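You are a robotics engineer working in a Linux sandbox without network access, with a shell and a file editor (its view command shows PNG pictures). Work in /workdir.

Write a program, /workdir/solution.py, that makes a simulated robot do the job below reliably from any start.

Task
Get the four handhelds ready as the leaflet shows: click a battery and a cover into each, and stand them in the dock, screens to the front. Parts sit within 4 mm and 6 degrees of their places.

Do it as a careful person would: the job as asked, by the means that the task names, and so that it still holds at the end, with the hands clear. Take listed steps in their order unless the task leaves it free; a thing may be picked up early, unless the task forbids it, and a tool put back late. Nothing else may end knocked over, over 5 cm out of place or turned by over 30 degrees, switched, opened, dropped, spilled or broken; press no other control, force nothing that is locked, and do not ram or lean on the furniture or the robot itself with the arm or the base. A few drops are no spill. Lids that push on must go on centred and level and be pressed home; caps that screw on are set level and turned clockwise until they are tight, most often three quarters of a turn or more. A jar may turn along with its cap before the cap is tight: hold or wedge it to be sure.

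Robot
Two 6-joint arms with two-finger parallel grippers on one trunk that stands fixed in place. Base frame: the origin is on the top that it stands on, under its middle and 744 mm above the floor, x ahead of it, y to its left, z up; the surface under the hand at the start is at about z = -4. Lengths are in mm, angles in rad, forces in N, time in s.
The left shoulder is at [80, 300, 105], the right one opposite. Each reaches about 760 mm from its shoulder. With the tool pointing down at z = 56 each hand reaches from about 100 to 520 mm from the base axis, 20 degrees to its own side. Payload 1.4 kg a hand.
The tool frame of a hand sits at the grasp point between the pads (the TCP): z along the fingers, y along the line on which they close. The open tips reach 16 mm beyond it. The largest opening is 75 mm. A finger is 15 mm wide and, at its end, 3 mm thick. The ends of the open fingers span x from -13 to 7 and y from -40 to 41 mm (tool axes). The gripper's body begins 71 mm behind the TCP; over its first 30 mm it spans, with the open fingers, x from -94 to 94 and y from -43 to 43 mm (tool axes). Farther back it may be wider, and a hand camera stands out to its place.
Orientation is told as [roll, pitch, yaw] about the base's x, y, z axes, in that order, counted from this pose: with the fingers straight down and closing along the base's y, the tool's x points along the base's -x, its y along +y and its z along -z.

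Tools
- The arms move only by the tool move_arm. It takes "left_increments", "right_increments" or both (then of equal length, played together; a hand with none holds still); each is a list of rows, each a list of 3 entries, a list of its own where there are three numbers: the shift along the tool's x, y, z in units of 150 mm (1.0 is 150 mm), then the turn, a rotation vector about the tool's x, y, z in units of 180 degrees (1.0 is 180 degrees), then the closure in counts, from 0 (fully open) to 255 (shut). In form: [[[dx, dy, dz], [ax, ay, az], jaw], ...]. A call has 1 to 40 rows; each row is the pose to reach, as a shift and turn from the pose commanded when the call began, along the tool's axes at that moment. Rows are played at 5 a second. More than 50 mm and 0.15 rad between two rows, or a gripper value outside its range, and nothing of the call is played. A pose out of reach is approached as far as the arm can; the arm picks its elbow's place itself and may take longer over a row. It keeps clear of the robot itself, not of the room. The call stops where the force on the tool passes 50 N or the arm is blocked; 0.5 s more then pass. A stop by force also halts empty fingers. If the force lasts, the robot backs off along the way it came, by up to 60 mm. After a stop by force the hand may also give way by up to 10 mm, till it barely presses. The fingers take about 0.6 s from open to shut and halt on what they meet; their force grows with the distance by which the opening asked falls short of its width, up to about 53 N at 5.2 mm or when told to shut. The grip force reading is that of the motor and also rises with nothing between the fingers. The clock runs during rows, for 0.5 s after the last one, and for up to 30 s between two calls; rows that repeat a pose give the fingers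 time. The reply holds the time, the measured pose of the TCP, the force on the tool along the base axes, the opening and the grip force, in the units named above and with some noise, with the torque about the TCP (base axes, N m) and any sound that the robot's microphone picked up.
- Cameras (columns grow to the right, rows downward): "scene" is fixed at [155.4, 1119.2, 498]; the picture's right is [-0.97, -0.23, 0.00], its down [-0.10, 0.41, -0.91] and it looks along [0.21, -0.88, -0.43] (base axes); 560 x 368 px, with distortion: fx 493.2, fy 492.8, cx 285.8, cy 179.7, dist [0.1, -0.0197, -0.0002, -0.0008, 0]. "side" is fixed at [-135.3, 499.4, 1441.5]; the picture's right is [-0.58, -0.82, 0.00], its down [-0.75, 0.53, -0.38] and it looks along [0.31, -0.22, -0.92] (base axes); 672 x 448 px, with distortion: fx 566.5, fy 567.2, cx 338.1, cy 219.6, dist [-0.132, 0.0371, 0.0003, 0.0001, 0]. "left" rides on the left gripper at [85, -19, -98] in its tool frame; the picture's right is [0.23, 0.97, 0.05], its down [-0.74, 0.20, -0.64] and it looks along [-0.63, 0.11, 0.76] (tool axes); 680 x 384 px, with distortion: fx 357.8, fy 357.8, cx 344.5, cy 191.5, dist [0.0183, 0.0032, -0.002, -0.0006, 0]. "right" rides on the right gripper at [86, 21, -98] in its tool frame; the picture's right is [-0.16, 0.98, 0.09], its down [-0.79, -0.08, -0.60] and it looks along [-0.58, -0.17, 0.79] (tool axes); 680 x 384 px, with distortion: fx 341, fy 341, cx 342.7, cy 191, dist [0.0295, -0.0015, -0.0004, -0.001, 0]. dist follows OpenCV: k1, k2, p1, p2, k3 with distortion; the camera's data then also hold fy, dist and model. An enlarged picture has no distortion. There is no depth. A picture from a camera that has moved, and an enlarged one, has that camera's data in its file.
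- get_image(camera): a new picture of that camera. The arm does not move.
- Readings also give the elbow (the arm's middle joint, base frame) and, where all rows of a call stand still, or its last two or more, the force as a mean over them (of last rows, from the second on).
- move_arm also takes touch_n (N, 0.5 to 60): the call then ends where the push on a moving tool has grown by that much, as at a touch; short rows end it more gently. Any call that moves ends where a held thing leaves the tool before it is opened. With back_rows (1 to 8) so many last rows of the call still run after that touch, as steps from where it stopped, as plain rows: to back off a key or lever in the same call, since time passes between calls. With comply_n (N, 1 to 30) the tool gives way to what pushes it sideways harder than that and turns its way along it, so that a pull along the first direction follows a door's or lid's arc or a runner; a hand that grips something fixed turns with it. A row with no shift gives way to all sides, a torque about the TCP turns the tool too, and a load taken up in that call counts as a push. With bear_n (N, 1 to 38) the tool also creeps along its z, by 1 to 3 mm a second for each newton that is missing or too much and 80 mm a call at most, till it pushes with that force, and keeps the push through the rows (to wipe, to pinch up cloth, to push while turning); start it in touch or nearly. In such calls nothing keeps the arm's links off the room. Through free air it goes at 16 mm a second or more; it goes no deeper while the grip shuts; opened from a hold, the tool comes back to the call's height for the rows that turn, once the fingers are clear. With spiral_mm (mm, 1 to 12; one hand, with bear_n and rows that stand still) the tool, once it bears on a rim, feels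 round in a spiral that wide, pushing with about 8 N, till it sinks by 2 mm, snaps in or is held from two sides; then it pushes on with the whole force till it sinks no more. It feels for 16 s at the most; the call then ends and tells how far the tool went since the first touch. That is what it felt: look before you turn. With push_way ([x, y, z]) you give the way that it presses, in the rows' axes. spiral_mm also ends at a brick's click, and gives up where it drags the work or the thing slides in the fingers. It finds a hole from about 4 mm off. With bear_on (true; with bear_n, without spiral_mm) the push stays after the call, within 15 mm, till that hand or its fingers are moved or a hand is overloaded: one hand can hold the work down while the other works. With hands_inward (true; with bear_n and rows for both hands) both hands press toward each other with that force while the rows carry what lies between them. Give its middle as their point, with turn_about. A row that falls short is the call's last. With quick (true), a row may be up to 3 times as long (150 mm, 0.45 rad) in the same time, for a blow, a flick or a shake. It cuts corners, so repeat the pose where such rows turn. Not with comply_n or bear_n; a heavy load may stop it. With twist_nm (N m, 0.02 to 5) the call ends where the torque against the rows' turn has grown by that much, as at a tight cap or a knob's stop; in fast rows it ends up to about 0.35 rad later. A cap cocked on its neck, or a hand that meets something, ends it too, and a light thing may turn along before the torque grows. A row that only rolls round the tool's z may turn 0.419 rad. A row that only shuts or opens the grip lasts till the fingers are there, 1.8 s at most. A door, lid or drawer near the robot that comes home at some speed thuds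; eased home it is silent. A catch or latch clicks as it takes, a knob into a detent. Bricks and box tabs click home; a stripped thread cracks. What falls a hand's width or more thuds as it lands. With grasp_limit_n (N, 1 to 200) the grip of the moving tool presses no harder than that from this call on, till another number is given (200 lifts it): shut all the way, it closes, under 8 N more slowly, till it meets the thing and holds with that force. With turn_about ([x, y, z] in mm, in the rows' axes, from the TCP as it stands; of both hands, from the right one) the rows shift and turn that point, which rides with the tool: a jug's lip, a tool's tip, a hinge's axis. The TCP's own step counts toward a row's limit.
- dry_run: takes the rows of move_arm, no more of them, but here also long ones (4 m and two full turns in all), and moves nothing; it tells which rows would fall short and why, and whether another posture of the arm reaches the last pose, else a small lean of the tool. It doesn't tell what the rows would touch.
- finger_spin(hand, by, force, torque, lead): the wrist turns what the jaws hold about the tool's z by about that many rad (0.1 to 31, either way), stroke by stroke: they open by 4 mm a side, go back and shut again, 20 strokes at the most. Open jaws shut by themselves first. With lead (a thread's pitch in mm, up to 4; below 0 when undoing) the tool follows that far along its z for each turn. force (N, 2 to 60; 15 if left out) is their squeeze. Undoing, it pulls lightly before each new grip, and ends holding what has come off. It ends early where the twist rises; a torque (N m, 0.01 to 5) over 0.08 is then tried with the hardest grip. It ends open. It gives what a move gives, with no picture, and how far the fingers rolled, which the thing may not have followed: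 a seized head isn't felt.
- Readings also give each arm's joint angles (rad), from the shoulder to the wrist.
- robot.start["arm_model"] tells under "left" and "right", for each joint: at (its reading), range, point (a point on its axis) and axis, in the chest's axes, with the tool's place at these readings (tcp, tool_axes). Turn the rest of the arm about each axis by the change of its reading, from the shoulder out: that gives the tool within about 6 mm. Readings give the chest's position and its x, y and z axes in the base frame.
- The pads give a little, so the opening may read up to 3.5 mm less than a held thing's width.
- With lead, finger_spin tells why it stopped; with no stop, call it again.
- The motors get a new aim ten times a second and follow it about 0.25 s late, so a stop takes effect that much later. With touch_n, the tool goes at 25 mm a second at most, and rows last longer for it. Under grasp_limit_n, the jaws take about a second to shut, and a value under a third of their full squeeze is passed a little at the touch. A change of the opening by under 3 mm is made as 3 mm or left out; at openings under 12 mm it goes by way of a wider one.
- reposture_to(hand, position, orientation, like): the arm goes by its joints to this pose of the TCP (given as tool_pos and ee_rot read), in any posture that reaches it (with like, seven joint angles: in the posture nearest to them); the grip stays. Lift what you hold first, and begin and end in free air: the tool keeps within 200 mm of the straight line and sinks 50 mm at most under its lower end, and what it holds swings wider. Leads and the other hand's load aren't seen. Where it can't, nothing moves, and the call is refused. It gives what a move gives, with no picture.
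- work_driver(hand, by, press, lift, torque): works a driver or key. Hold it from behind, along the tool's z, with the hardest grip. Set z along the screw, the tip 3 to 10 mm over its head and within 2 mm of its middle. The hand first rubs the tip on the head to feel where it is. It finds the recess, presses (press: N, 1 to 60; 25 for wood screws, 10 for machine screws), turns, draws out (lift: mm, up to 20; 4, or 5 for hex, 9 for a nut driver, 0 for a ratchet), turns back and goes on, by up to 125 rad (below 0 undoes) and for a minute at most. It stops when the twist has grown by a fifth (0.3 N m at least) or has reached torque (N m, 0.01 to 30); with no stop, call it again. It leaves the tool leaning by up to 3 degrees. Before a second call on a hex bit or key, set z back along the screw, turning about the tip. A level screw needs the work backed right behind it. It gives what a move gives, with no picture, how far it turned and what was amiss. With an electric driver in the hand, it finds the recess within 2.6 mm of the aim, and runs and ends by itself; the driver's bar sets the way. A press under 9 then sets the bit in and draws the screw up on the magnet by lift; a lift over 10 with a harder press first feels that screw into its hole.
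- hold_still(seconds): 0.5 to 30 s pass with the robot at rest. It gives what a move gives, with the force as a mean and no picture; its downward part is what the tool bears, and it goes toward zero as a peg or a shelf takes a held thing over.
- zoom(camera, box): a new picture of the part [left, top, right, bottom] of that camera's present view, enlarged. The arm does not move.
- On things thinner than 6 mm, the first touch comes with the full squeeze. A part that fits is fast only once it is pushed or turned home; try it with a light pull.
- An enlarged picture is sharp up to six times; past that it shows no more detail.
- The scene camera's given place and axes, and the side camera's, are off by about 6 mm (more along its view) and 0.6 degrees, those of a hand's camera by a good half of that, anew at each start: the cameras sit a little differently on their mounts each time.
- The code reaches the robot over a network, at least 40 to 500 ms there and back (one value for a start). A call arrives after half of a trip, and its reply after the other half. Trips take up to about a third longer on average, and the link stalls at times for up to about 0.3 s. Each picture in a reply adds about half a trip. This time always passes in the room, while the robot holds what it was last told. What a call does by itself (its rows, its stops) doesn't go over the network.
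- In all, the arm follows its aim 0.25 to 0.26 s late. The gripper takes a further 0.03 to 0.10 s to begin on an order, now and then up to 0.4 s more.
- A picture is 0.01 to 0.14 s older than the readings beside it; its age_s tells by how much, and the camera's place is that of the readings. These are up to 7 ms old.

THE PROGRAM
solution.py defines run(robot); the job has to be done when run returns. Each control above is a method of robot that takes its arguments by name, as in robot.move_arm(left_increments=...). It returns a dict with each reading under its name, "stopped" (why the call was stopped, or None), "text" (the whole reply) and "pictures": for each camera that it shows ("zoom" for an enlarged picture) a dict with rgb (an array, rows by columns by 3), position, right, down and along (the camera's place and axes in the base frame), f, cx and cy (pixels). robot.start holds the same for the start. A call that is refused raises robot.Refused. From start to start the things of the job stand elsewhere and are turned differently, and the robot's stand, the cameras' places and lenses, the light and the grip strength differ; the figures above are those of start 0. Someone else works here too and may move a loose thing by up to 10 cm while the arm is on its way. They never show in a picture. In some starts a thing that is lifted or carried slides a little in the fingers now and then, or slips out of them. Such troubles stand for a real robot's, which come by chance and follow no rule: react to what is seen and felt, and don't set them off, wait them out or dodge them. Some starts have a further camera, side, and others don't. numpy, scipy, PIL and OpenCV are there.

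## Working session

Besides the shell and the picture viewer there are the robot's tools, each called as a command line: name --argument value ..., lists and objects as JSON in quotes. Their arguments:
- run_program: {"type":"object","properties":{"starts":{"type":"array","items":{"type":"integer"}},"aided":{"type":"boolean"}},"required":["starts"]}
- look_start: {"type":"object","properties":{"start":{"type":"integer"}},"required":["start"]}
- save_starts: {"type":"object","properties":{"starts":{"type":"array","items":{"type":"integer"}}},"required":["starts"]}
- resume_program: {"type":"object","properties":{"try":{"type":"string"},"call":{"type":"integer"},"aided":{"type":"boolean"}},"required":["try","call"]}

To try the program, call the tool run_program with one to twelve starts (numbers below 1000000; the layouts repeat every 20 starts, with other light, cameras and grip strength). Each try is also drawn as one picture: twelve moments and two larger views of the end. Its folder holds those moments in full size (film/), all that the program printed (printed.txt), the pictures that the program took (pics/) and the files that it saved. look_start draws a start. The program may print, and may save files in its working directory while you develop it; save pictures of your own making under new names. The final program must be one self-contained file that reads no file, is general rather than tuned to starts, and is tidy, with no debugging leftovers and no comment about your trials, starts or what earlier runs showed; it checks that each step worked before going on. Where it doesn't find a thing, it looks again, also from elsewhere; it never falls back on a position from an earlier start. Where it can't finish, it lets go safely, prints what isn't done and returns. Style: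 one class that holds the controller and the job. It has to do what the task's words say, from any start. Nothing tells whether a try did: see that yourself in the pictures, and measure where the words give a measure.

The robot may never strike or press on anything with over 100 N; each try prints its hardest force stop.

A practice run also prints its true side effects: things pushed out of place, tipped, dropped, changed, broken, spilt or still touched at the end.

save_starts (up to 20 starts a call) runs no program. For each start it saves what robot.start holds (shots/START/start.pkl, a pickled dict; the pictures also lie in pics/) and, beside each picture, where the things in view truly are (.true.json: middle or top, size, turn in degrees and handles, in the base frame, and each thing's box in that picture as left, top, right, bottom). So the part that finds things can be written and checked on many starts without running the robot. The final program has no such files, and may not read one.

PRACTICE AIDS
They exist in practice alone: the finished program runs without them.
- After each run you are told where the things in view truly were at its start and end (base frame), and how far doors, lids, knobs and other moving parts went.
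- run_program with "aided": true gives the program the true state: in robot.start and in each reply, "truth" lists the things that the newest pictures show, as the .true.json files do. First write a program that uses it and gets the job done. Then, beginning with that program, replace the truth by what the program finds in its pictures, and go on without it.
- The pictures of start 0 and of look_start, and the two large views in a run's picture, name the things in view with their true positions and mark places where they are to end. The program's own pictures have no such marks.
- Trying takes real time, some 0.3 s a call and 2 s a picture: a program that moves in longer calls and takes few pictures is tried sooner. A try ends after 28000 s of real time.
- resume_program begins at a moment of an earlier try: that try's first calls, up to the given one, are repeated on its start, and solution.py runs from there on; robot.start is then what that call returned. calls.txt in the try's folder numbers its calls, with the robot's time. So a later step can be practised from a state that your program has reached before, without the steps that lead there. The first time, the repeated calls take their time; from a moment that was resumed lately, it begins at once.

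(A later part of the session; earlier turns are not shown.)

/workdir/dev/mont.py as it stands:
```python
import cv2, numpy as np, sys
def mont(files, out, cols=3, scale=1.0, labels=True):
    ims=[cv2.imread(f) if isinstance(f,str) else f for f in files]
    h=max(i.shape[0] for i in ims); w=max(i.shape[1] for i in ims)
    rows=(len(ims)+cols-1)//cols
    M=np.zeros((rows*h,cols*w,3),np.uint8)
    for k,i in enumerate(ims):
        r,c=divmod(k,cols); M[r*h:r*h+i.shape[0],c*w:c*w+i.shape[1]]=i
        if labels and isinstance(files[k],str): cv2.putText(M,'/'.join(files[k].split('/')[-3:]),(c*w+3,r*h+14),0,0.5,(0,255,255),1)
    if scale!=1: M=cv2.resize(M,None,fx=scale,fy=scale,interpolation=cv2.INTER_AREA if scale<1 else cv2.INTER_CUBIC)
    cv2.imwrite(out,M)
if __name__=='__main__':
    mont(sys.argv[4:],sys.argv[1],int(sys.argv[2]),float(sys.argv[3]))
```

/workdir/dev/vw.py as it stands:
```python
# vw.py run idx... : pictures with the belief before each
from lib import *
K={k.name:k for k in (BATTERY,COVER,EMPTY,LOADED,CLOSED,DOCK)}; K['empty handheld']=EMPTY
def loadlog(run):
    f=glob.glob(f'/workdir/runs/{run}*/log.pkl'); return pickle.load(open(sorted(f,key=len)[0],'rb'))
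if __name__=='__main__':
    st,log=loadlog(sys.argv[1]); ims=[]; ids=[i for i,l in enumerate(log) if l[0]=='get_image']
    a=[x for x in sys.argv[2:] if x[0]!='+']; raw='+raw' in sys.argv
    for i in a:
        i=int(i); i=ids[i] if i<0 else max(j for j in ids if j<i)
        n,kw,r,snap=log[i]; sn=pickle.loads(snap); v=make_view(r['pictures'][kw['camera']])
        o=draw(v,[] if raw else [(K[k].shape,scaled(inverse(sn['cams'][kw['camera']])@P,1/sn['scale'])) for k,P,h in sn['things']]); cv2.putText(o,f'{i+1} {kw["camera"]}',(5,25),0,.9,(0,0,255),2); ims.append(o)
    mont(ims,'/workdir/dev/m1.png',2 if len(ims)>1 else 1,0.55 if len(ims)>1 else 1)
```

View /workdir/runs/038_start141/film.png

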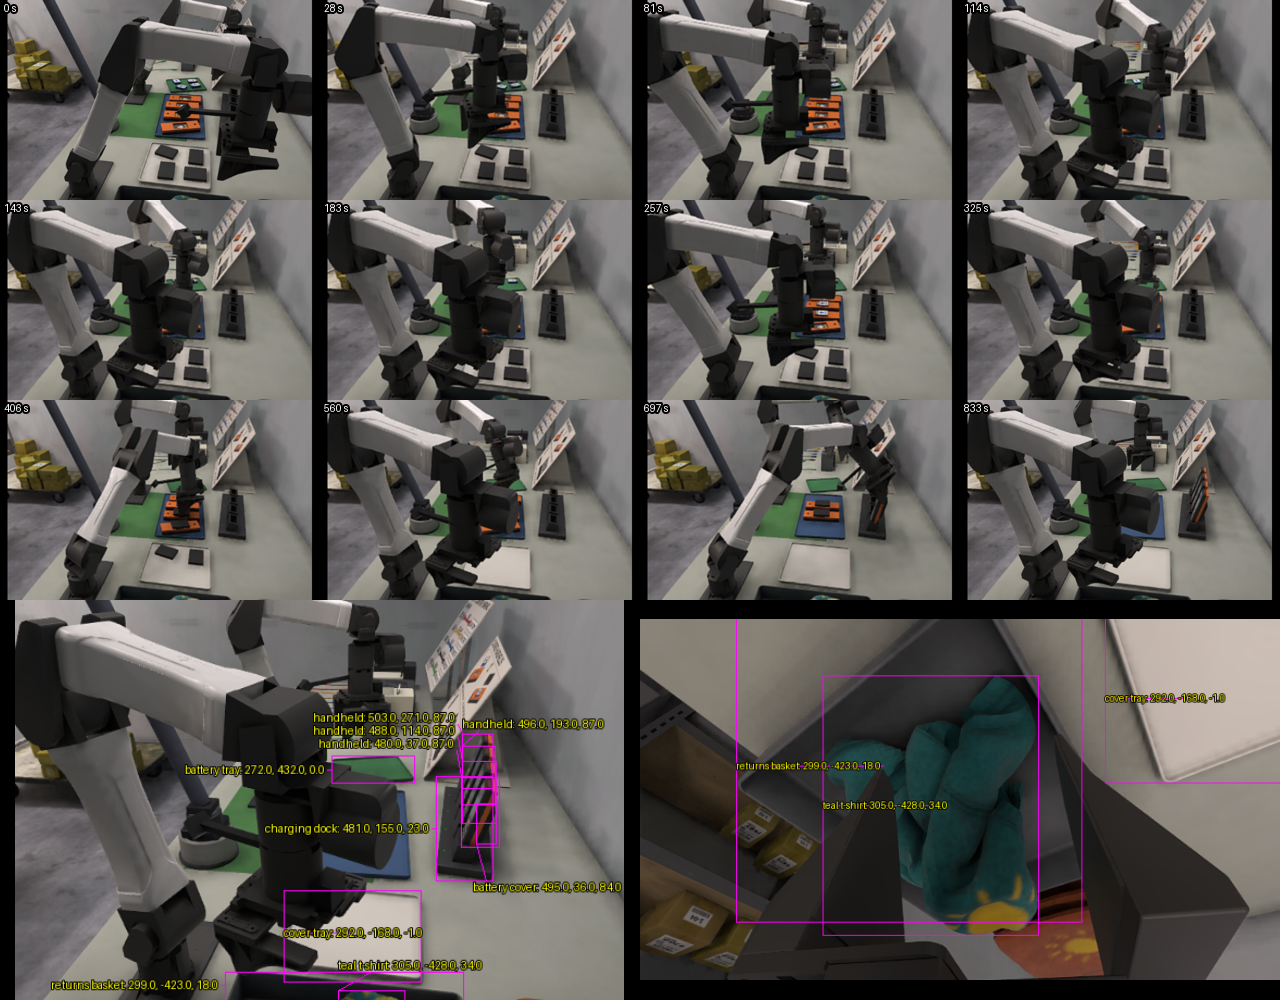

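run_program --starts '[300,301,302,303,304,305,306,307,308,309,310,311]'

```text
start 300: the program ran to its end; ended at 740 s after 551 calls; force stops 0; side effects: none; picture: runs/039_start300/film.png
truly, at the start (base frame, mm): charging dock middle [443.0, 43.0, 26.0], turned -95.0 degrees; handheld middle [278.0, 182.0, 11.0], turned 84.0 degrees; handheld middle [276.0, 92.0, 11.0], turned 85.0 degrees; handheld middle [268.0, -6.0, 11.0], turned -100.0 degrees; handheld middle [263.0, -76.0, 11.0], turned 82.0 degrees; battery middle [258.0, 391.0, 7.0], turned 77.0 degrees; battery cover middle [220.0, -215.0, 5.0], turned -12.0 degrees; battery middle [256.0, 322.0, 7.0], turned 117.0 degrees; battery cover middle [209.0, -297.0, 5.0], turned 93.0 degrees; battery middle [340.0, 391.0, 7.0], turned -99.0 degrees; battery cover middle [322.0, -212.0, 5.0], turned 169.0 degrees; battery middle [365.0, 321.0, 7.0], turned -134.0 degrees; battery cover middle [302.0, -300.0, 5.0], turned 8.0 degrees; battery tray middle [309.0, 359.0, 1.0], turned -94.0 degrees; cover tray middle [258.0, -249.0, 1.0], turned -97.0 degrees; folded orange t-shirt middle [521.0, -509.0, 56.0], turned -95.0 degrees
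truly, at the end (base frame, mm): charging dock middle [443.0, 43.0, 26.0], turned -95.0 degrees; handheld middle [451.0, 1.0, 94.0], turned 85.0 degrees; handheld middle [444.0, -82.0, 94.0], turned 85.0 degrees; handheld middle [458.0, 83.0, 94.0], turned 85.0 degrees; handheld middle [465.0, 166.0, 94.0], turned 85.0 degrees; battery middle [462.0, 0.0, 92.0], turned 85.0 degrees; battery cover middle [474.0, 82.0, 91.0], turned 85.0 degrees; battery middle [455.0, -83.0, 92.0], turned 85.0 degrees; battery cover middle [481.0, 164.0, 91.0], turned -95.0 degrees; battery middle [469.0, 82.0, 92.0], turned 85.0 degrees; battery cover middle [460.0, -83.0, 91.0], turned -95.0 degrees; battery middle [476.0, 165.0, 92.0], turned 85.0 degrees; battery cover middle [467.0, -1.0, 91.0], turned 85.0 degrees; battery tray middle [309.0, 359.0, 1.0], turned -94.0 degrees; cover tray middle [258.0, -249.0, 1.0], turned -97.0 degrees; teal t-shirt middle [239.0, -502.0, 36.0], its own corners (two of the hem, then the upper outer ends) [[230.0, -467.0, 2.0], [214.0, -489.0, 2.0], [250.0, -577.0, 1.0], [181.0, -397.0, 1.0]], the middle of its top edge [273.0, -451.0, 3.0], 19% lying open
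Setback: the left hand was held up.
All four handhelds stand in the dock.

start 301: the program ran to its end; ended at 633 s after 533 calls; force stops 0; side effects: none; picture: runs/039_start301/film.png
truly, at the start (base frame, mm): charging dock middle [481.0, 155.0, 23.0], turned -96.0 degrees; handheld middle [284.0, 241.0, 9.0], turned 92.0 degrees; handheld middle [278.0, 175.0, 9.0], turned 93.0 degrees; handheld middle [281.0, 94.0, 9.0], turned 93.0 degrees; handheld middle [285.0, 12.0, 9.0], turned -73.0 degrees; battery middle [222.0, 457.0, 5.0], turned 24.0 degrees; battery cover middle [254.0, -124.0, 3.0], turned 72.0 degrees; battery middle [254.0, 386.0, 5.0], turned 70.0 degrees; battery cover middle [266.0, -205.0, 3.0], turned -179.0 degrees; battery middle [306.0, 473.0, 5.0], turned -79.0 degrees; battery cover middle [347.0, -134.0, 3.0], turned 0.0 degrees; battery middle [322.0, 416.0, 5.0], turned 115.0 degrees; battery cover middle [347.0, -207.0, 3.0], turned 91.0 degrees; teal t-shirt middle [305.0, -428.0, 34.0], its own corners (two of the hem, then the upper outer ends) [[292.0, -394.0, 0.0], [278.0, -418.0, 0.0], [324.0, -501.0, -1.0], [235.0, -331.0, -1.0]], the middle of its top edge [332.0, -374.0, 2.0], 19% lying open; returns basket middle [299.0, -423.0, 18.0], turned -89.0 degrees; cover tray middle [292.0, -168.0, -1.0], turned -90.0 degrees
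truly, at the end (base frame, mm): charging dock middle [480.0, 155.0, 23.0], turned -96.0 degrees; handheld middle [480.0, 37.0, 87.0], turned 84.0 degrees; handheld middle [488.0, 115.0, 87.0], turned 84.0 degrees; handheld middle [496.0, 193.0, 87.0], turned 84.0 degrees; handheld middle [503.0, 270.0, 87.0], turned 84.0 degrees; battery middle [506.0, 192.0, 85.0], turned 84.0 degrees; battery cover middle [495.0, 36.0, 84.0], turned 84.0 degrees; battery middle [498.0, 113.0, 85.0], turned 84.0 degrees; battery cover middle [503.0, 113.0, 84.0], turned -96.0 degrees; battery middle [513.0, 269.0, 85.0], turned 84.0 degrees; battery cover middle [518.0, 269.0, 84.0], turned 84.0 degrees; battery middle [490.0, 36.0, 85.0], turned 84.0 degrees; battery cover middle [510.0, 191.0, 84.0], turned 84.0 degrees; teal t-shirt middle [305.0, -428.0, 34.0], its own corners (two of the hem, then the upper outer ends) [[292.0, -394.0, 0.0], [278.0, -418.0, 0.0], [324.0, -501.0, -1.0], [235.0, -331.0, -1.0]], the middle of its top edge [332.0, -374.0, 2.0], 19% lying open; battery tray middle [272.0, 432.0, 0.0], turned -73.0 degrees; returns basket middle [299.0, -423.0, 18.0], turned -89.0 degrees
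Setback: a handheld with cover slipped out of the fingers.
All four handhelds stand in the dock.

start 302: the program ran to its end; ended at 883 s after 568 calls; force stops 0; side effects: none; picture: runs/039_start302/film.png
truly, at the start (base frame, mm): charging dock middle [500.0, 92.0, 24.0], turned -71.0 degrees; handheld middle [280.0, 185.0, 8.0], turned -90.0 degrees; handheld middle [285.0, 86.0, 8.0], turned 98.0 degrees; handheld middle [296.0, 0.0, 8.0], turned 104.0 degrees; handheld middle [302.0, -76.0, 8.0], turned -77.0 degrees; battery middle [234.0, 383.0, 5.0], turned 10.0 degrees; battery cover middle [321.0, -192.0, 3.0], turned -175.0 degrees; battery middle [238.0, 320.0, 5.0], turned 93.0 degrees; battery cover middle [309.0, -273.0, 3.0], turned -97.0 degrees; battery middle [307.0, 418.0, 5.0], turned -22.0 degrees; battery cover middle [405.0, -191.0, 3.0], turned -66.0 degrees; battery middle [332.0, 355.0, 5.0], turned 110.0 degrees; battery cover middle [407.0, -281.0, 3.0], turned 98.0 degrees; cover tray middle [354.0, -234.0, -1.0], turned -88.0 degrees; battery tray middle [267.0, 374.0, -1.0], turned -73.0 degrees; teal t-shirt middle [376.0, -490.0, 34.0], its own corners (two of the hem, then the upper outer ends) [[360.0, -457.0, 0.0], [349.0, -482.0, 0.0], [401.0, -561.0, -1.0], [299.0, -398.0, -1.0]], the middle of its top edge [399.0, -434.0, 1.0], 19% lying open
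truly, at the end (base frame, mm): charging dock middle [500.0, 92.0, 24.0], turned -71.0 degrees; handheld middle [550.0, -19.0, 90.0], turned 109.0 degrees; handheld middle [524.0, 57.0, 90.0], turned 109.0 degrees; handheld middle [472.0, 210.0, 90.0], turned 109.0 degrees; handheld middle [498.0, 134.0, 90.0], turned 109.0 degrees; battery middle [535.0, 61.0, 87.0], turned 109.0 degrees; battery cover middle [565.0, -14.0, 86.0], turned 109.0 degrees; battery middle [560.0, -15.0, 88.0], turned 109.0 degrees; battery cover middle [487.0, 215.0, 86.0], turned -71.0 degrees; battery middle [508.0, 137.0, 88.0], turned 108.0 degrees; battery cover middle [539.0, 62.0, 86.0], turned -71.0 degrees; battery middle [482.0, 214.0, 88.0], turned 109.0 degrees; battery cover middle [513.0, 139.0, 86.0], turned -71.0 degrees; battery tray middle [265.0, 374.0, -1.0], turned -73.0 degrees; cover tray middle [355.0, -234.0, -1.0], turned -89.0 degrees; teal t-shirt middle [376.0, -490.0, 34.0], its own corners (two of the hem, then the upper outer ends) [[360.0, -457.0, 0.0], [349.0, -482.0, 0.0], [401.0, -561.0, -1.0], [299.0, -398.0, -1.0]], the middle of its top edge [399.0, -434.0, 1.0], 19% lying open
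Setback: a battery slipped out of the fingers.
Setback: a battery slipped out of the fingers.
All four handhelds stand in the dock.

start 303: the program ran to its end; ended at 727 s after 546 calls; force stops 0; side effects: none; picture: runs/039_start303/film.png
truly, at the start (base frame, mm): charging dock middle [457.0, 53.0, 22.0], turned -89.0 degrees; handheld middle [273.0, 197.0, 6.0], turned -99.0 degrees; handheld middle [271.0, 121.0, 6.0], turned 80.0 degrees; handheld middle [273.0, 28.0, 6.0], turned 85.0 degrees; handheld middle [266.0, -49.0, 6.0], turned 91.0 degrees; battery middle [233.0, 393.0, 2.0], turned 104.0 degrees; battery cover middle [251.0, -210.0, 1.0], turned 74.0 degrees; battery middle [234.0, 321.0, 2.0], turned 96.0 degrees; battery cover middle [257.0, -299.0, 1.0], turned 53.0 degrees; battery middle [339.0, 380.0, 2.0], turned 61.0 degrees; battery cover middle [340.0, -215.0, 1.0], turned 90.0 degrees; battery middle [321.0, 310.0, 2.0], turned 96.0 degrees; battery cover middle [365.0, -294.0, 1.0], turned -150.0 degrees; cover tray middle [299.0, -254.0, -4.0], turned -85.0 degrees; battery tray middle [282.0, 353.0, -4.0], turned -95.0 degrees; leaflet middle [529.0, 472.0, 127.0], turned -85.0 degrees
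truly, at the end (base frame, mm): charging dock middle [457.0, 53.0, 22.0], turned -89.0 degrees; handheld middle [470.0, 12.0, 90.0], turned 91.0 degrees; handheld middle [472.0, -71.0, 90.0], turned 91.0 degrees; handheld middle [468.0, 95.0, 90.0], turned 91.0 degrees; handheld middle [465.0, 177.0, 90.0], turned 91.0 degrees; battery middle [483.0, -71.0, 87.0], turned 91.0 degrees; battery cover middle [488.0, -71.0, 86.0], turned -89.0 degrees; battery middle [480.0, 12.0, 87.0], turned 91.0 degrees; battery cover middle [483.0, 95.0, 86.0], turned 91.0 degrees; battery middle [476.0, 177.0, 87.0], turned 91.0 degrees; battery cover middle [485.0, 12.0, 86.0], turned -89.0 degrees; battery middle [478.0, 95.0, 87.0], turned 91.0 degrees; battery cover middle [481.0, 177.0, 86.0], turned -88.0 degrees; battery tray middle [282.0, 353.0, -4.0], turned -95.0 degrees; cover tray middle [299.0, -254.0, -4.0], turned -85.0 degrees; teal t-shirt middle [326.0, -515.0, 31.0], its own corners (two of the hem, then the upper outer ends) [[311.0, -482.0, -3.0], [299.0, -506.0, -3.0], [349.0, -586.0, -4.0], [252.0, -421.0, -4.0]], the middle of its top edge [351.0, -459.0, -2.0], 19% lying open
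All four handhelds stand in the dock.

start 304: the program ran to its end; ended at 625 s after 520 calls; force stops 0; side effects: none; picture: runs/039_start304/film.png
truly, at the start (base frame, mm): charging dock middle [470.0, -53.0, 23.0], turned -98.0 degrees; handheld middle [291.0, 94.0, 8.0], turned 89.0 degrees; handheld middle [282.0, 25.0, 8.0], turned 85.0 degrees; handheld middle [274.0, -53.0, 8.0], turned 84.0 degrees; handheld middle [265.0, -130.0, 8.0], turned 84.0 degrees; battery middle [284.0, 330.0, 4.0], turned 82.0 degrees; battery cover middle [241.0, -269.0, 3.0], turned 91.0 degrees; battery middle [252.0, 266.0, 4.0], turned -38.0 degrees; battery cover middle [218.0, -338.0, 3.0], turned 68.0 degrees; battery middle [365.0, 310.0, 4.0], turned 36.0 degrees; battery cover middle [326.0, -284.0, 3.0], turned 106.0 degrees; battery middle [336.0, 241.0, 4.0], turned -46.0 degrees; battery cover middle [313.0, -359.0, 3.0], turned -83.0 degrees; battery tray middle [312.0, 287.0, -2.0], turned -106.0 degrees; cover tray middle [277.0, -308.0, -2.0], turned -101.0 degrees; leaflet middle [626.0, 421.0, 125.0], turned -88.0 degrees
truly, at the end (base frame, mm): charging dock middle [470.0, -53.0, 23.0], turned -98.0 degrees; handheld middle [476.0, -95.0, 92.0], turned 82.0 degrees; handheld middle [465.0, -178.0, 92.0], turned 82.0 degrees; handheld middle [487.0, -13.0, 92.0], turned 82.0 degrees; handheld middle [498.0, 70.0, 92.0], turned 82.0 degrees; battery middle [497.0, -15.0, 89.0], turned 82.0 degrees; battery cover middle [480.0, -180.0, 88.0], turned 82.0 degrees; battery middle [486.0, -96.0, 89.0], turned 82.0 degrees; battery cover middle [503.0, -16.0, 88.0], turned 82.0 degrees; battery middle [475.0, -180.0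, 89.0], turned 82.0 degrees; battery cover middle [492.0, -97.0, 88.0], turned 82.0 degrees; battery middle [509.0, 69.0, 89.0], turned 83.0 degrees; battery cover middle [514.0, 68.0, 88.0], turned -98.0 degrees; cover tray middle [277.0, -308.0, -2.0], turned -101.0 degrees; battery tray middle [312.0, 287.0, -2.0], turned -106.0 degrees; teal t-shirt middle [247.0, -576.0, 33.0], its own corners (two of the hem, then the upper outer ends) [[239.0, -540.0, -1.0], [222.0, -562.0, -1.0], [257.0, -650.0, -2.0], [191.0, -470.0, -2.0]], the middle of its top edge [281.0, -525.0, 1.0], 19% lying open
All four handhelds stand in the dock.

start 305: the program ran to its end; ended at 773 s after 538 calls; force stops 0; side effects: none; picture: runs/039_start305/film.png
truly, at the start (base frame, mm): charging dock middle [493.0, 42.0, 23.0], turned -88.0 degrees; handheld middle [290.0, 193.0, 9.0], turned 93.0 degrees; handheld middle [300.0, 115.0, 9.0], turned 89.0 degrees; handheld middle [299.0, 28.0, 9.0], turned 93.0 degrees; handheld middle [308.0, -51.0, 9.0], turned 82.0 degrees; battery middle [256.0, 411.0, 5.0], turned 135.0 degrees; battery cover middle [288.0, -198.0, 3.0], turned 86.0 degrees; battery middle [266.0, 334.0, 5.0], turned 96.0 degrees; battery cover middle [299.0, -285.0, 3.0], turned 14.0 degrees; battery middle [351.0, 418.0, 5.0], turned -145.0 degrees; battery cover middle [371.0, -175.0, 3.0], turned -2.0 degrees; battery middle [342.0, 345.0, 5.0], turned 116.0 degrees; battery cover middle [366.0, -266.0, 3.0], turned 109.0 degrees; cover tray middle [334.0, -232.0, -1.0], turned -86.0 degrees; battery tray middle [302.0, 375.0, -1.0], turned -83.0 degrees; teal t-shirt middle [343.0, -513.0, 35.0], its own corners (two of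 the hem, then the upper outer ends) [[329.0, -479.0, 0.0], [316.0, -503.0, 0.0], [363.0, -585.0, 0.0], [272.0, -416.0, 0.0]], the middle of its top edge [369.0, -458.0, 2.0], 19% lying open
truly, at the end (base frame, mm): charging dock middle [493.0, 42.0, 23.0], turned -88.0 degrees; handheld middle [506.0, 2.0, 89.0], turned 92.0 degrees; handheld middle [510.0, -78.0, 89.0], turned 92.0 degrees; handheld middle [503.0, 82.0, 89.0], turned 92.0 degrees; handheld middle [500.0, 162.0, 89.0], turned 92.0 degrees; battery middle [516.0, 2.0, 87.0], turned 92.0 degrees; battery cover middle [521.0, 3.0, 86.0], turned -88.0 degrees; battery middle [510.0, 162.0, 87.0], turned 92.0 degrees; battery cover middle [525.0, -77.0, 86.0], turned 92.0 degrees; battery middle [520.0, -77.0, 87.0], turned 92.0 degrees; battery cover middle [515.0, 163.0, 86.0], turned -88.0 degrees; battery middle [513.0, 82.0, 87.0], turned 92.0 degrees; battery cover middle [518.0, 82.0, 86.0], turned 93.0 degrees; battery tray middle [302.0, 375.0, -1.0], turned -83.0 degrees; cover tray middle [334.0, -232.0, -1.0], turned -86.0 degrees; teal t-shirt middle [343.0, -513.0, 35.0], its own corners (two of the hem, then the upper outer ends) [[329.0, -479.0, 0.0], [316.0, -503.0, 0.0], [363.0, -585.0, 0.0], [272.0, -416.0, 0.0]], the middle of its top edge [369.0, -458.0, 2.0], 19% lying open
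Setback: a battery slipped out of the fingers.
All four handhelds stand in the dock.

start 306: the program ran to its end; ended at 587 s after 519 calls; force stops 0; side effects: none; picture: runs/039_start306/film.png
truly, at the start (base frame, mm): charging dock middle [410.0, 54.0, 29.0], turned -77.0 degrees; handheld middle [213.0, 201.0, 13.0], turned 90.0 degrees; handheld middle [213.0, 116.0, 13.0], turned 90.0 degrees; handheld middle [213.0, 31.0, 13.0], turned 90.0 degrees; handheld middle [213.0, -54.0, 13.0], turned -87.0 degrees; battery middle [199.0, 418.0, 9.0], turned 98.0 degrees; battery cover middle [214.0, -184.0, 8.0], turned -75.0 degrees; battery middle [193.0, 351.0, 9.0], turned -169.0 degrees; battery cover middle [218.0, -258.0, 8.0], turned 101.0 degrees; battery middle [285.0, 417.0, 9.0], turned 3.0 degrees; battery cover middle [315.0, -175.0, 8.0], turned 91.0 degrees; battery middle [288.0, 336.0, 9.0], turned 107.0 degrees; battery cover middle [322.0, -248.0, 8.0], turned -93.0 degrees; cover tray middle [267.0, -219.0, 3.0], turned -87.0 degrees; folded orange t-shirt middle [544.0, -464.0, 58.0], turned -90.0 degrees; folded orange t-shirt middle [545.0, -469.0, 37.0], turned -88.0 degrees
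truly, at the end (base frame, mm): charging dock middle [410.0, 54.0, 29.0], turned -77.0 degrees; handheld middle [431.0, 16.0, 98.0], turned 103.0 degrees; handheld middle [450.0, -67.0, 98.0], turned 103.0 degrees; handheld middle [412.0, 97.0, 98.0], turned 103.0 degrees; handheld middle [393.0, 179.0, 98.0], turned 103.0 degrees; battery middle [460.0, -64.0, 96.0], turned 103.0 degrees; battery cover middle [447.0, 19.0, 95.0], turned -77.0 degrees; battery middle [423.0, 100.0, 96.0], turned 103.0 degrees; battery cover middle [465.0, -63.0, 95.0], turned -77.0 degrees; battery middle [404.0, 182.0, 96.0], turned 103.0 degrees; battery cover middle [428.0, 101.0, 95.0], turned 103.0 degrees; battery middle [442.0, 18.0, 96.0], turned 103.0 degrees; battery cover middle [409.0, 183.0, 95.0], turned 103.0 degrees; battery tray middle [245.0, 375.0, 3.0], turned -94.0 degrees; teal t-shirt middle [263.0, -486.0, 38.0], its own corners (two of the hem, then the upper outer ends) [[250.0, -452.0, 4.0], [237.0, -476.0, 4.0], [281.0, -559.0, 3.0], [195.0, -388.0, 3.0]], the middle of its top edge [291.0, -432.0, 5.0], 19% lying open; returns basket middle [258.0, -481.0, 20.0], turned -90.0 degrees
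All four handhelds stand in the dock.

start 307: the program ran to its end; ended at 663 s after 535 calls; force stops 0; side effects: none; picture: runs/039_start307/film.png
truly, at the start (base frame, mm): charging dock middle [453.0, -46.0, 19.0], turned -93.0 degrees; handheld middle [259.0, 91.0, 5.0], turned 84.0 degrees; handheld middle [249.0, 4.0, 5.0], turned 85.0 degrees; handheld middle [237.0, -70.0, 5.0], turned 78.0 degrees; handheld middle [236.0, -154.0, 5.0], turned 90.0 degrees; battery middle [241.0, 314.0, 1.0], turned 90.0 degrees; battery cover middle [236.0, -320.0, 0.0], turned 94.0 degrees; battery middle [225.0, 228.0, 1.0], turned 88.0 degrees; battery cover middle [234.0, -396.0, 0.0], turned 35.0 degrees; battery middle [327.0, 303.0, 1.0], turned 31.0 degrees; battery cover middle [323.0, -314.0, 0.0], turned 86.0 degrees; battery middle [304.0, 222.0, 1.0], turned -1.0 degrees; battery cover middle [320.0, -404.0, 0.0], turned -97.0 degrees; battery tray middle [272.0, 266.0, -4.0], turned -91.0 degrees; cover tray middle [278.0, -352.0, -4.0], turned -90.0 degrees; leaflet middle [578.0, 381.0, 127.0], turned -91.0 degrees
truly, at the end (base frame, mm): charging dock middle [453.0, -46.0, 19.0], turned -93.0 degrees; handheld middle [462.0, -86.0, 84.0], turned 87.0 degrees; handheld middle [457.0, -164.0, 84.0], turned 87.0 degrees; handheld middle [471.0, 71.0, 84.0], turned 87.0 degrees; handheld middle [466.0, -8.0, 84.0], turned 87.0 degrees; battery middle [472.0, -86.0, 82.0], turned 87.0 degrees; battery cover middle [481.0, -8.0, 81.0], turned 87.0 degrees; battery middle [467.0, -165.0, 82.0], turned 87.0 degrees; battery cover middle [486.0, 70.0, 81.0], turned 87.0 degrees; battery middle [481.0, 71.0, 82.0], turned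 87.0 degrees; battery cover middle [477.0, -87.0, 81.0], turned 87.0 degrees; battery middle [476.0, -8.0, 82.0], turned 87.0 degrees; battery cover middle [472.0, -165.0, 81.0], turned -93.0 degrees; cover tray middle [278.0, -352.0, -4.0], turned -90.0 degrees; battery tray middle [272.0, 266.0, -4.0], turned -91.0 degrees; green plug middle [148.0, 537.0, -4.0], turned -65.0 degrees
Setback: a battery slipped out of the fingers.
All four handhelds stand in the dock.

start 308: the program ran to its end; ended at 868 s after 545 calls; force stops 0; side effects: none; picture: runs/039_start308/film.png
truly, at the start (base frame, mm): charging dock middle [469.0, 51.0, 22.0], turned -104.0 degrees; handheld middle [341.0, 238.0, 7.0], turned 73.0 degrees; handheld middle [323.0, 145.0, 7.0], turned 77.0 degrees; handheld middle [294.0, 70.0, 7.0], turned -92.0 degrees; handheld middle [275.0, -6.0, 7.0], turned -90.0 degrees; battery middle [335.0, 413.0, 4.0], turned 49.0 degrees; battery cover middle [274.0, -161.0, 3.0], turned -138.0 degrees; battery middle [310.0, 349.0, 4.0], turned 7.0 degrees; battery cover middle [254.0, -259.0, 3.0], turned -80.0 degrees; battery middle [406.0, 398.0, 4.0], turned -172.0 degrees; battery cover middle [350.0, -179.0, 3.0], turned -23.0 degrees; battery middle [384.0, 325.0, 4.0], turned -83.0 degrees; battery cover middle [349.0, -277.0, 3.0], turned 79.0 degrees; battery tray middle [364.0, 375.0, -2.0], turned -110.0 degrees; cover tray middle [308.0, -216.0, -1.0], turned -103.0 degrees; handheld tray middle [304.0, 109.0, -2.0], turned -104.0 degrees
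truly, at the end (base frame, mm): charging dock middle [469.0, 51.0, 22.0], turned -104.0 degrees; handheld middle [450.0, -67.0, 87.0], turned 76.0 degrees; handheld middle [470.0, 10.0, 87.0], turned 76.0 degrees; handheld middle [488.0, 87.0, 87.0], turned 76.0 degrees; handheld middle [509.0, 164.0, 87.0], turned 76.0 degrees; battery middle [480.0, 7.0, 85.0], turned 76.0 degrees; battery cover middle [465.0, -71.0, 84.0], turned 76.0 degrees; battery middle [519.0, 161.0, 85.0], turned 76.0 degrees; battery cover middle [485.0, 6.0, 84.0], turned -104.0 degrees; battery middle [498.0, 84.0, 85.0], turned 76.0 degrees; battery cover middle [503.0, 83.0, 84.0], turned 76.0 degrees; battery middle [460.0, -69.0, 85.0], turned 76.0 degrees; battery cover middle [523.0, 160.0, 84.0], turned -104.0 degrees; teal t-shirt middle [273.0, -484.0, 33.0], its own corners (two of the hem, then the upper outer ends) [[265.0, -448.0, -1.0], [249.0, -470.0, -1.0], [283.0, -558.0, -2.0], [217.0, -378.0, -2.0]], the middle of its top edge [307.0, -433.0, 0.0], 19% lying open; returns basket middle [269.0, -477.0, 15.0], turned -96.0 degrees; battery tray middle [364.0, 375.0, -2.0], turned -110.0 degrees
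All four handhelds stand in the dock.

start 309: the program ran to its end; ended at 710 s after 545 calls; force stops 0; side effects: none; picture: runs/039_start309/film.png
truly, at the start (base frame, mm): charging dock middle [466.0, 44.0, 28.0], turned -88.0 degrees; handheld middle [273.0, 206.0, 12.0], turned 88.0 degrees; handheld middle [291.0, 89.0, 12.0], turned -80.0 degrees; handheld middle [297.0, 11.0, 12.0], turned 91.0 degrees; handheld middle [304.0, -78.0, 12.0], turned 97.0 degrees; battery middle [230.0, 412.0, 8.0], turned 59.0 degrees; battery cover middle [277.0, -225.0, 6.0], turned 80.0 degrees; battery middle [223.0, 341.0, 8.0], turned 91.0 degrees; battery cover middle [269.0, -311.0, 6.0], turned 102.0 degrees; battery middle [314.0, 410.0, 8.0], turned -169.0 degrees; battery cover middle [374.0, -203.0, 6.0], turned 108.0 degrees; battery middle [307.0, 343.0, 8.0], turned 88.0 degrees; battery cover middle [365.0, -302.0, 6.0], turned 89.0 degrees; cover tray middle [324.0, -258.0, 2.0], turned -89.0 degrees; battery tray middle [268.0, 372.0, 2.0], turned -86.0 degrees; teal t-shirt middle [361.0, -518.0, 37.0], its own corners (two of the hem, then the upper outer ends) [[346.0, -485.0, 2.0], [334.0, -509.0, 2.0], [385.0, -589.0, 2.0], [286.0, -425.0, 2.0]], the middle of its top edge [385.0, -462.0, 4.0], 19% lying open
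truly, at the end (base frame, mm): charging dock middle [466.0, 44.0, 28.0], turned -88.0 degrees; handheld middle [483.0, -82.0, 97.0], turned 92.0 degrees; handheld middle [480.0, 3.0, 97.0], turned 92.0 degrees; handheld middle [477.0, 87.0, 97.0], turned 92.0 degrees; handheld middle [473.0, 171.0, 97.0], turned 92.0 degrees; battery middle [487.0, 87.0, 95.0], turned 93.0 degrees; battery cover middle [489.0, 172.0, 93.0], turned 92.0 degrees; battery middle [494.0, -81.0, 95.0], turned 92.0 degrees; battery cover middle [493.0, 87.0, 93.0], turned 92.0 degrees; battery middle [485.0, 172.0, 95.0], turned 92.0 degrees; battery cover middle [496.0, 3.0, 93.0], turned -88.0 degrees; battery middle [490.0, 3.0, 95.0], turned 92.0 degrees; battery cover middle [499.0, -81.0, 93.0], turned -88.0 degrees; battery tray middle [268.0, 372.0, 2.0], turned -86.0 degrees; cover tray middle [324.0, -258.0, 2.0], turned -89.0 degrees; teal t-shirt middle [361.0, -518.0, 37.0], its own corners (two of the hem, then the upper outer ends) [[346.0, -485.0, 2.0], [334.0, -509.0, 2.0], [385.0, -589.0, 2.0], [286.0, -425.0, 2.0]], the middle of its top edge [385.0, -462.0, 4.0], 19% lying open
All four handhelds stand in the dock.

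start 310: the program ran to its end; ended at 645 s after 519 calls; force stops 0; side effects: none; picture: runs/039_start310/film.png
truly, at the start (base frame, mm): charging dock middle [471.0, 98.0, 27.0], turned -85.0 degrees; handheld middle [280.0, 226.0, 12.0], turned 95.0 degrees; handheld middle [270.0, 152.0, 12.0], turned 94.0 degrees; handheld middle [286.0, 66.0, 12.0], turned -93.0 degrees; handheld middle [269.0, -37.0, 12.0], turned 90.0 degrees; battery middle [273.0, 466.0, 8.0], turned 130.0 degrees; battery cover middle [243.0, -168.0, 7.0], turned -72.0 degrees; battery middle [253.0, 385.0, 8.0], turned 12.0 degrees; battery cover middle [258.0, -239.0, 7.0], turned -165.0 degrees; battery middle [356.0, 460.0, 8.0], turned -134.0 degrees; battery cover middle [334.0, -169.0, 7.0], turned 126.0 degrees; battery middle [351.0, 379.0, 8.0], turned -47.0 degrees; battery cover middle [352.0, -250.0, 7.0], turned -116.0 degrees; cover tray middle [300.0, -206.0, 3.0], turned -86.0 degrees; battery tray middle [306.0, 426.0, 3.0], turned -93.0 degrees; teal t-shirt middle [285.0, -453.0, 38.0], its own corners (two of the hem, then the upper outer ends) [[274.0, -418.0, 3.0], [260.0, -441.0, 3.0], [301.0, -526.0, 3.0], [221.0, -351.0, 3.0]], the middle of its top edge [315.0, -399.0, 5.0], 19% lying open
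truly, at the end (base frame, mm): charging dock middle [471.0, 98.0, 27.0], turned -85.0 degrees; handheld middle [494.0, -18.0, 91.0], turned 95.0 degrees; handheld middle [486.0, 60.0, 91.0], turned 95.0 degrees; handheld middle [479.0, 138.0, 91.0], turned 95.0 degrees; handheld middle [472.0, 216.0, 91.0], turned 95.0 degrees; battery middle [481.0, 217.0, 89.0], turned 95.0 degrees; battery cover middle [508.0, -17.0, 88.0], turned -85.0 degrees; battery middle [496.0, 61.0, 89.0], turned 95.0 degrees; battery cover middle [501.0, 61.0, 88.0], turned -85.0 degrees; battery middle [503.0, -17.0, 89.0], turned 95.0 degrees; battery cover middle [494.0, 139.0, 88.0], turned -85.0 degrees; battery middle [489.0, 139.0, 89.0], turned 95.0 degrees; battery cover middle [486.0, 218.0, 88.0], turned -84.0 degrees; teal t-shirt middle [285.0, -453.0, 38.0], its own corners (two of the hem, then the upper outer ends) [[274.0, -418.0, 3.0], [260.0, -441.0, 3.0], [301.0, -526.0, 3.0], [221.0, -351.0, 3.0]], the middle of its top edge [315.0, -399.0, 5.0], 19% lying open; returns basket middle [280.0, -447.0, 19.0], turned -92.0 degrees; battery tray middle [306.0, 426.0, 3.0], turned -93.0 degrees
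Setback: a battery slipped out of the fingers.
All four handhelds stand in the dock.

start 311: the program ran to its end; ended at 723 s after 517 calls; force stops 0; side effects: none; picture: runs/039_start311/film.png
truly, at the start (base frame, mm): charging dock middle [489.0, 5.0, 27.0], turned -90.0 degrees; handheld middle [318.0, 126.0, 11.0], turned -99.0 degrees; handheld middle [327.0, 35.0, 11.0], turned 91.0 degrees; handheld middle [324.0, -33.0, 11.0], turned 92.0 degrees; handheld middle [324.0, -102.0, 11.0], turned 95.0 degrees; battery middle [296.0, 342.0, 8.0], turned 119.0 degrees; battery cover middle [270.0, -239.0, 6.0], turned -25.0 degrees; battery middle [311.0, 269.0, 8.0], turned -169.0 degrees; battery cover middle [253.0, -331.0, 6.0], turned 99.0 degrees; battery middle [379.0, 351.0, 8.0], turned -118.0 degrees; battery cover middle [374.0, -243.0, 6.0], turned 177.0 degrees; battery middle [376.0, 281.0, 8.0], turned 72.0 degrees; battery cover middle [347.0, -338.0, 6.0], turned -138.0 degrees; battery tray middle [342.0, 307.0, 2.0], turned -85.0 degrees; cover tray middle [308.0, -285.0, 2.0], turned -97.0 degrees; leaflet middle [603.0, 434.0, 127.0], turned -88.0 degrees
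truly, at the end (base frame, mm): charging dock middle [489.0, 5.0, 27.0], turned -90.0 degrees; handheld middle [501.0, -120.0, 96.0], turned 90.0 degrees; handheld middle [501.0, -36.0, 96.0], turned 90.0 degrees; handheld middle [501.0, 47.0, 96.0], turned 90.0 degrees; handheld middle [501.0, 130.0, 96.0], turned 90.0 degrees; battery middle [512.0, 47.0, 93.0], turned 90.0 degrees; battery cover middle [517.0, 130.0, 92.0], turned -90.0 degrees; battery middle [512.0, -120.0, 93.0], turned 91.0 degrees; battery cover middle [517.0, -120.0, 92.0], turned 90.0 degrees; battery middle [512.0, 130.0, 93.0], turned 91.0 degrees; battery cover middle [517.0, -36.0, 92.0], turned 90.0 degrees; battery middle [512.0, -36.0, 93.0], turned 90.0 degrees; battery cover middle [517.0, 47.0, 92.0], turned -90.0 degrees; cover tray middle [308.0, -288.0, 2.0], turned -96.0 degrees; battery tray middle [342.0, 307.0, 2.0], turned -85.0 degrees; teal t-shirt middle [300.0, -559.0, 37.0], its own corners (two of the hem, then the upper outer ends) [[289.0, -525.0, 2.0], [274.0, -547.0, 2.0], [315.0, -633.0, 2.0], [236.0, -457.0, 2.0]], the middle of its top edge [330.0, -506.0, 4.0], 19% lying open
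Setback: a battery is no longer at its place.
All four handhelds stand in the dock.
```

```bash
cd /workdir; cp solution.py old/solution_039.py; ls runs/039_start301 runs/039_start301/pics | head -20; head -5 runs/039_start301/calls.txt; cat dev/pm.py dev/calls.py; awk '{printf "%s %s %s| ", $1,$3,$5}' /tmp/sv_stress.txt | tail -c 500
```

```text
runs/039_start301:
calls.txt
film
film.png
pics
printed.txt
solution.py

runs/039_start301/pics:
000_left.json
000_left.png
000_right.json
000_right.png
000_scene.json
000_scene.png
000_side.json
000_side.png
003_left.json
003_left.png
006_left.json
1 0.1 s dry_run
2 2.3 s move_arm
3 2.4 s get_image
4 2.5 s dry_run
5 4.5 s move_arm
# pm.py run lo hi : montage of a clean run's own pictures
import sys,glob,cv2,os
from mont import mont
fs=[f for f in sorted(glob.glob(f'/workdir/runs/{sys.argv[1]}/pics/*.png')) if int(sys.argv[2])<=int(os.path.basename(f)[:3])<=int(sys.argv[3])]
ims=[]
for f in fs:
    o=cv2.resize(cv2.imread(f),(680,384)); cv2.putText(o,os.path.basename(f)[:5],(5,50),0,1.8,(0,0,255),4); ims.append(o)
n=min(7,len(ims)) if len(ims)>12 else min(4,len(ims)); mont(ims,'/workdir/dev/m1.png',n,1700/n/680); print(len(ims))
# calls.py run a b : raw calls with truth of nearest things
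from vw import *
st,log=loadlog(sys.argv[1])
for i in range(int(sys.argv[2])-1,min(len(log),int(sys.argv[3]))):
    n,kw,r,snap=log[i]
    if n=='get_image':
        sn=pickle.loads(snap); T=sn['tools'][kw['camera']]
        near=sorted(r.get('truth') or [],key=lambda t:np.linalg.norm(np.array(t['centre'])-T[:3,3]))
        near=[t for t in near if 'tray' not in t['name']][:2]
        print(i+1,'img',kw['camera'],T[:3,3].round(1),[(t['name'],t['centre'],t['yaw']) for t in near])
    elif n=='move_arm':
        for h in ('left','right'):
            if h+'_increments' in kw:
                rows=kw[h+'_increments']; print(i+1,h[0],len(rows),(np.array(rows[-1][0])*150).round(1),(np.array(rows[-1][1])*180).round(1),rows[-1][2],'->',r[h+'_tool_pos'],'F',r[h+'_force'],'op',r[h+'_opening'],r['stopped'] or '',[l for l in r['text'].split('\n') if 'heard' in l] or '')
    elif n!='dry_run': print(i+1,n,kw)
.5| 68 13 0.8| 69 13 1.0| 140 13 1.3| 141 13 0.8| 142 13 0.6| 143 13 0.6| 144 12 1.0| 145 13 1.4| 146 13 1.2| 147 13 2.0| 148 13 0.7| 149 13 0.9| 150 13 0.9| 151 13 1.3| 152 13 1.4| 153 12 0.8| 154 13 1.0| 155 13 0.6| 156 13 0.8| 157 13 1.1| 158 13 0.8| 159 13 1.0| 654328 13 1.1| 713461 13 0.9| 861346 13 0.8| Traceback recent last):| File line in| st,log=pickle.load(open(f'/workdir/surveys/{a}.pkl','rb')); job=J(R(st,log)); | ~~~~^^^^^^^^^^^^^^^^^^^^^^^^^^^^^^^^^^  | FileNotFoundError: 2] such| 
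```

```bash
cd /workdir/dev; python pm.py 039_start301 330 450
```

```text
30
```

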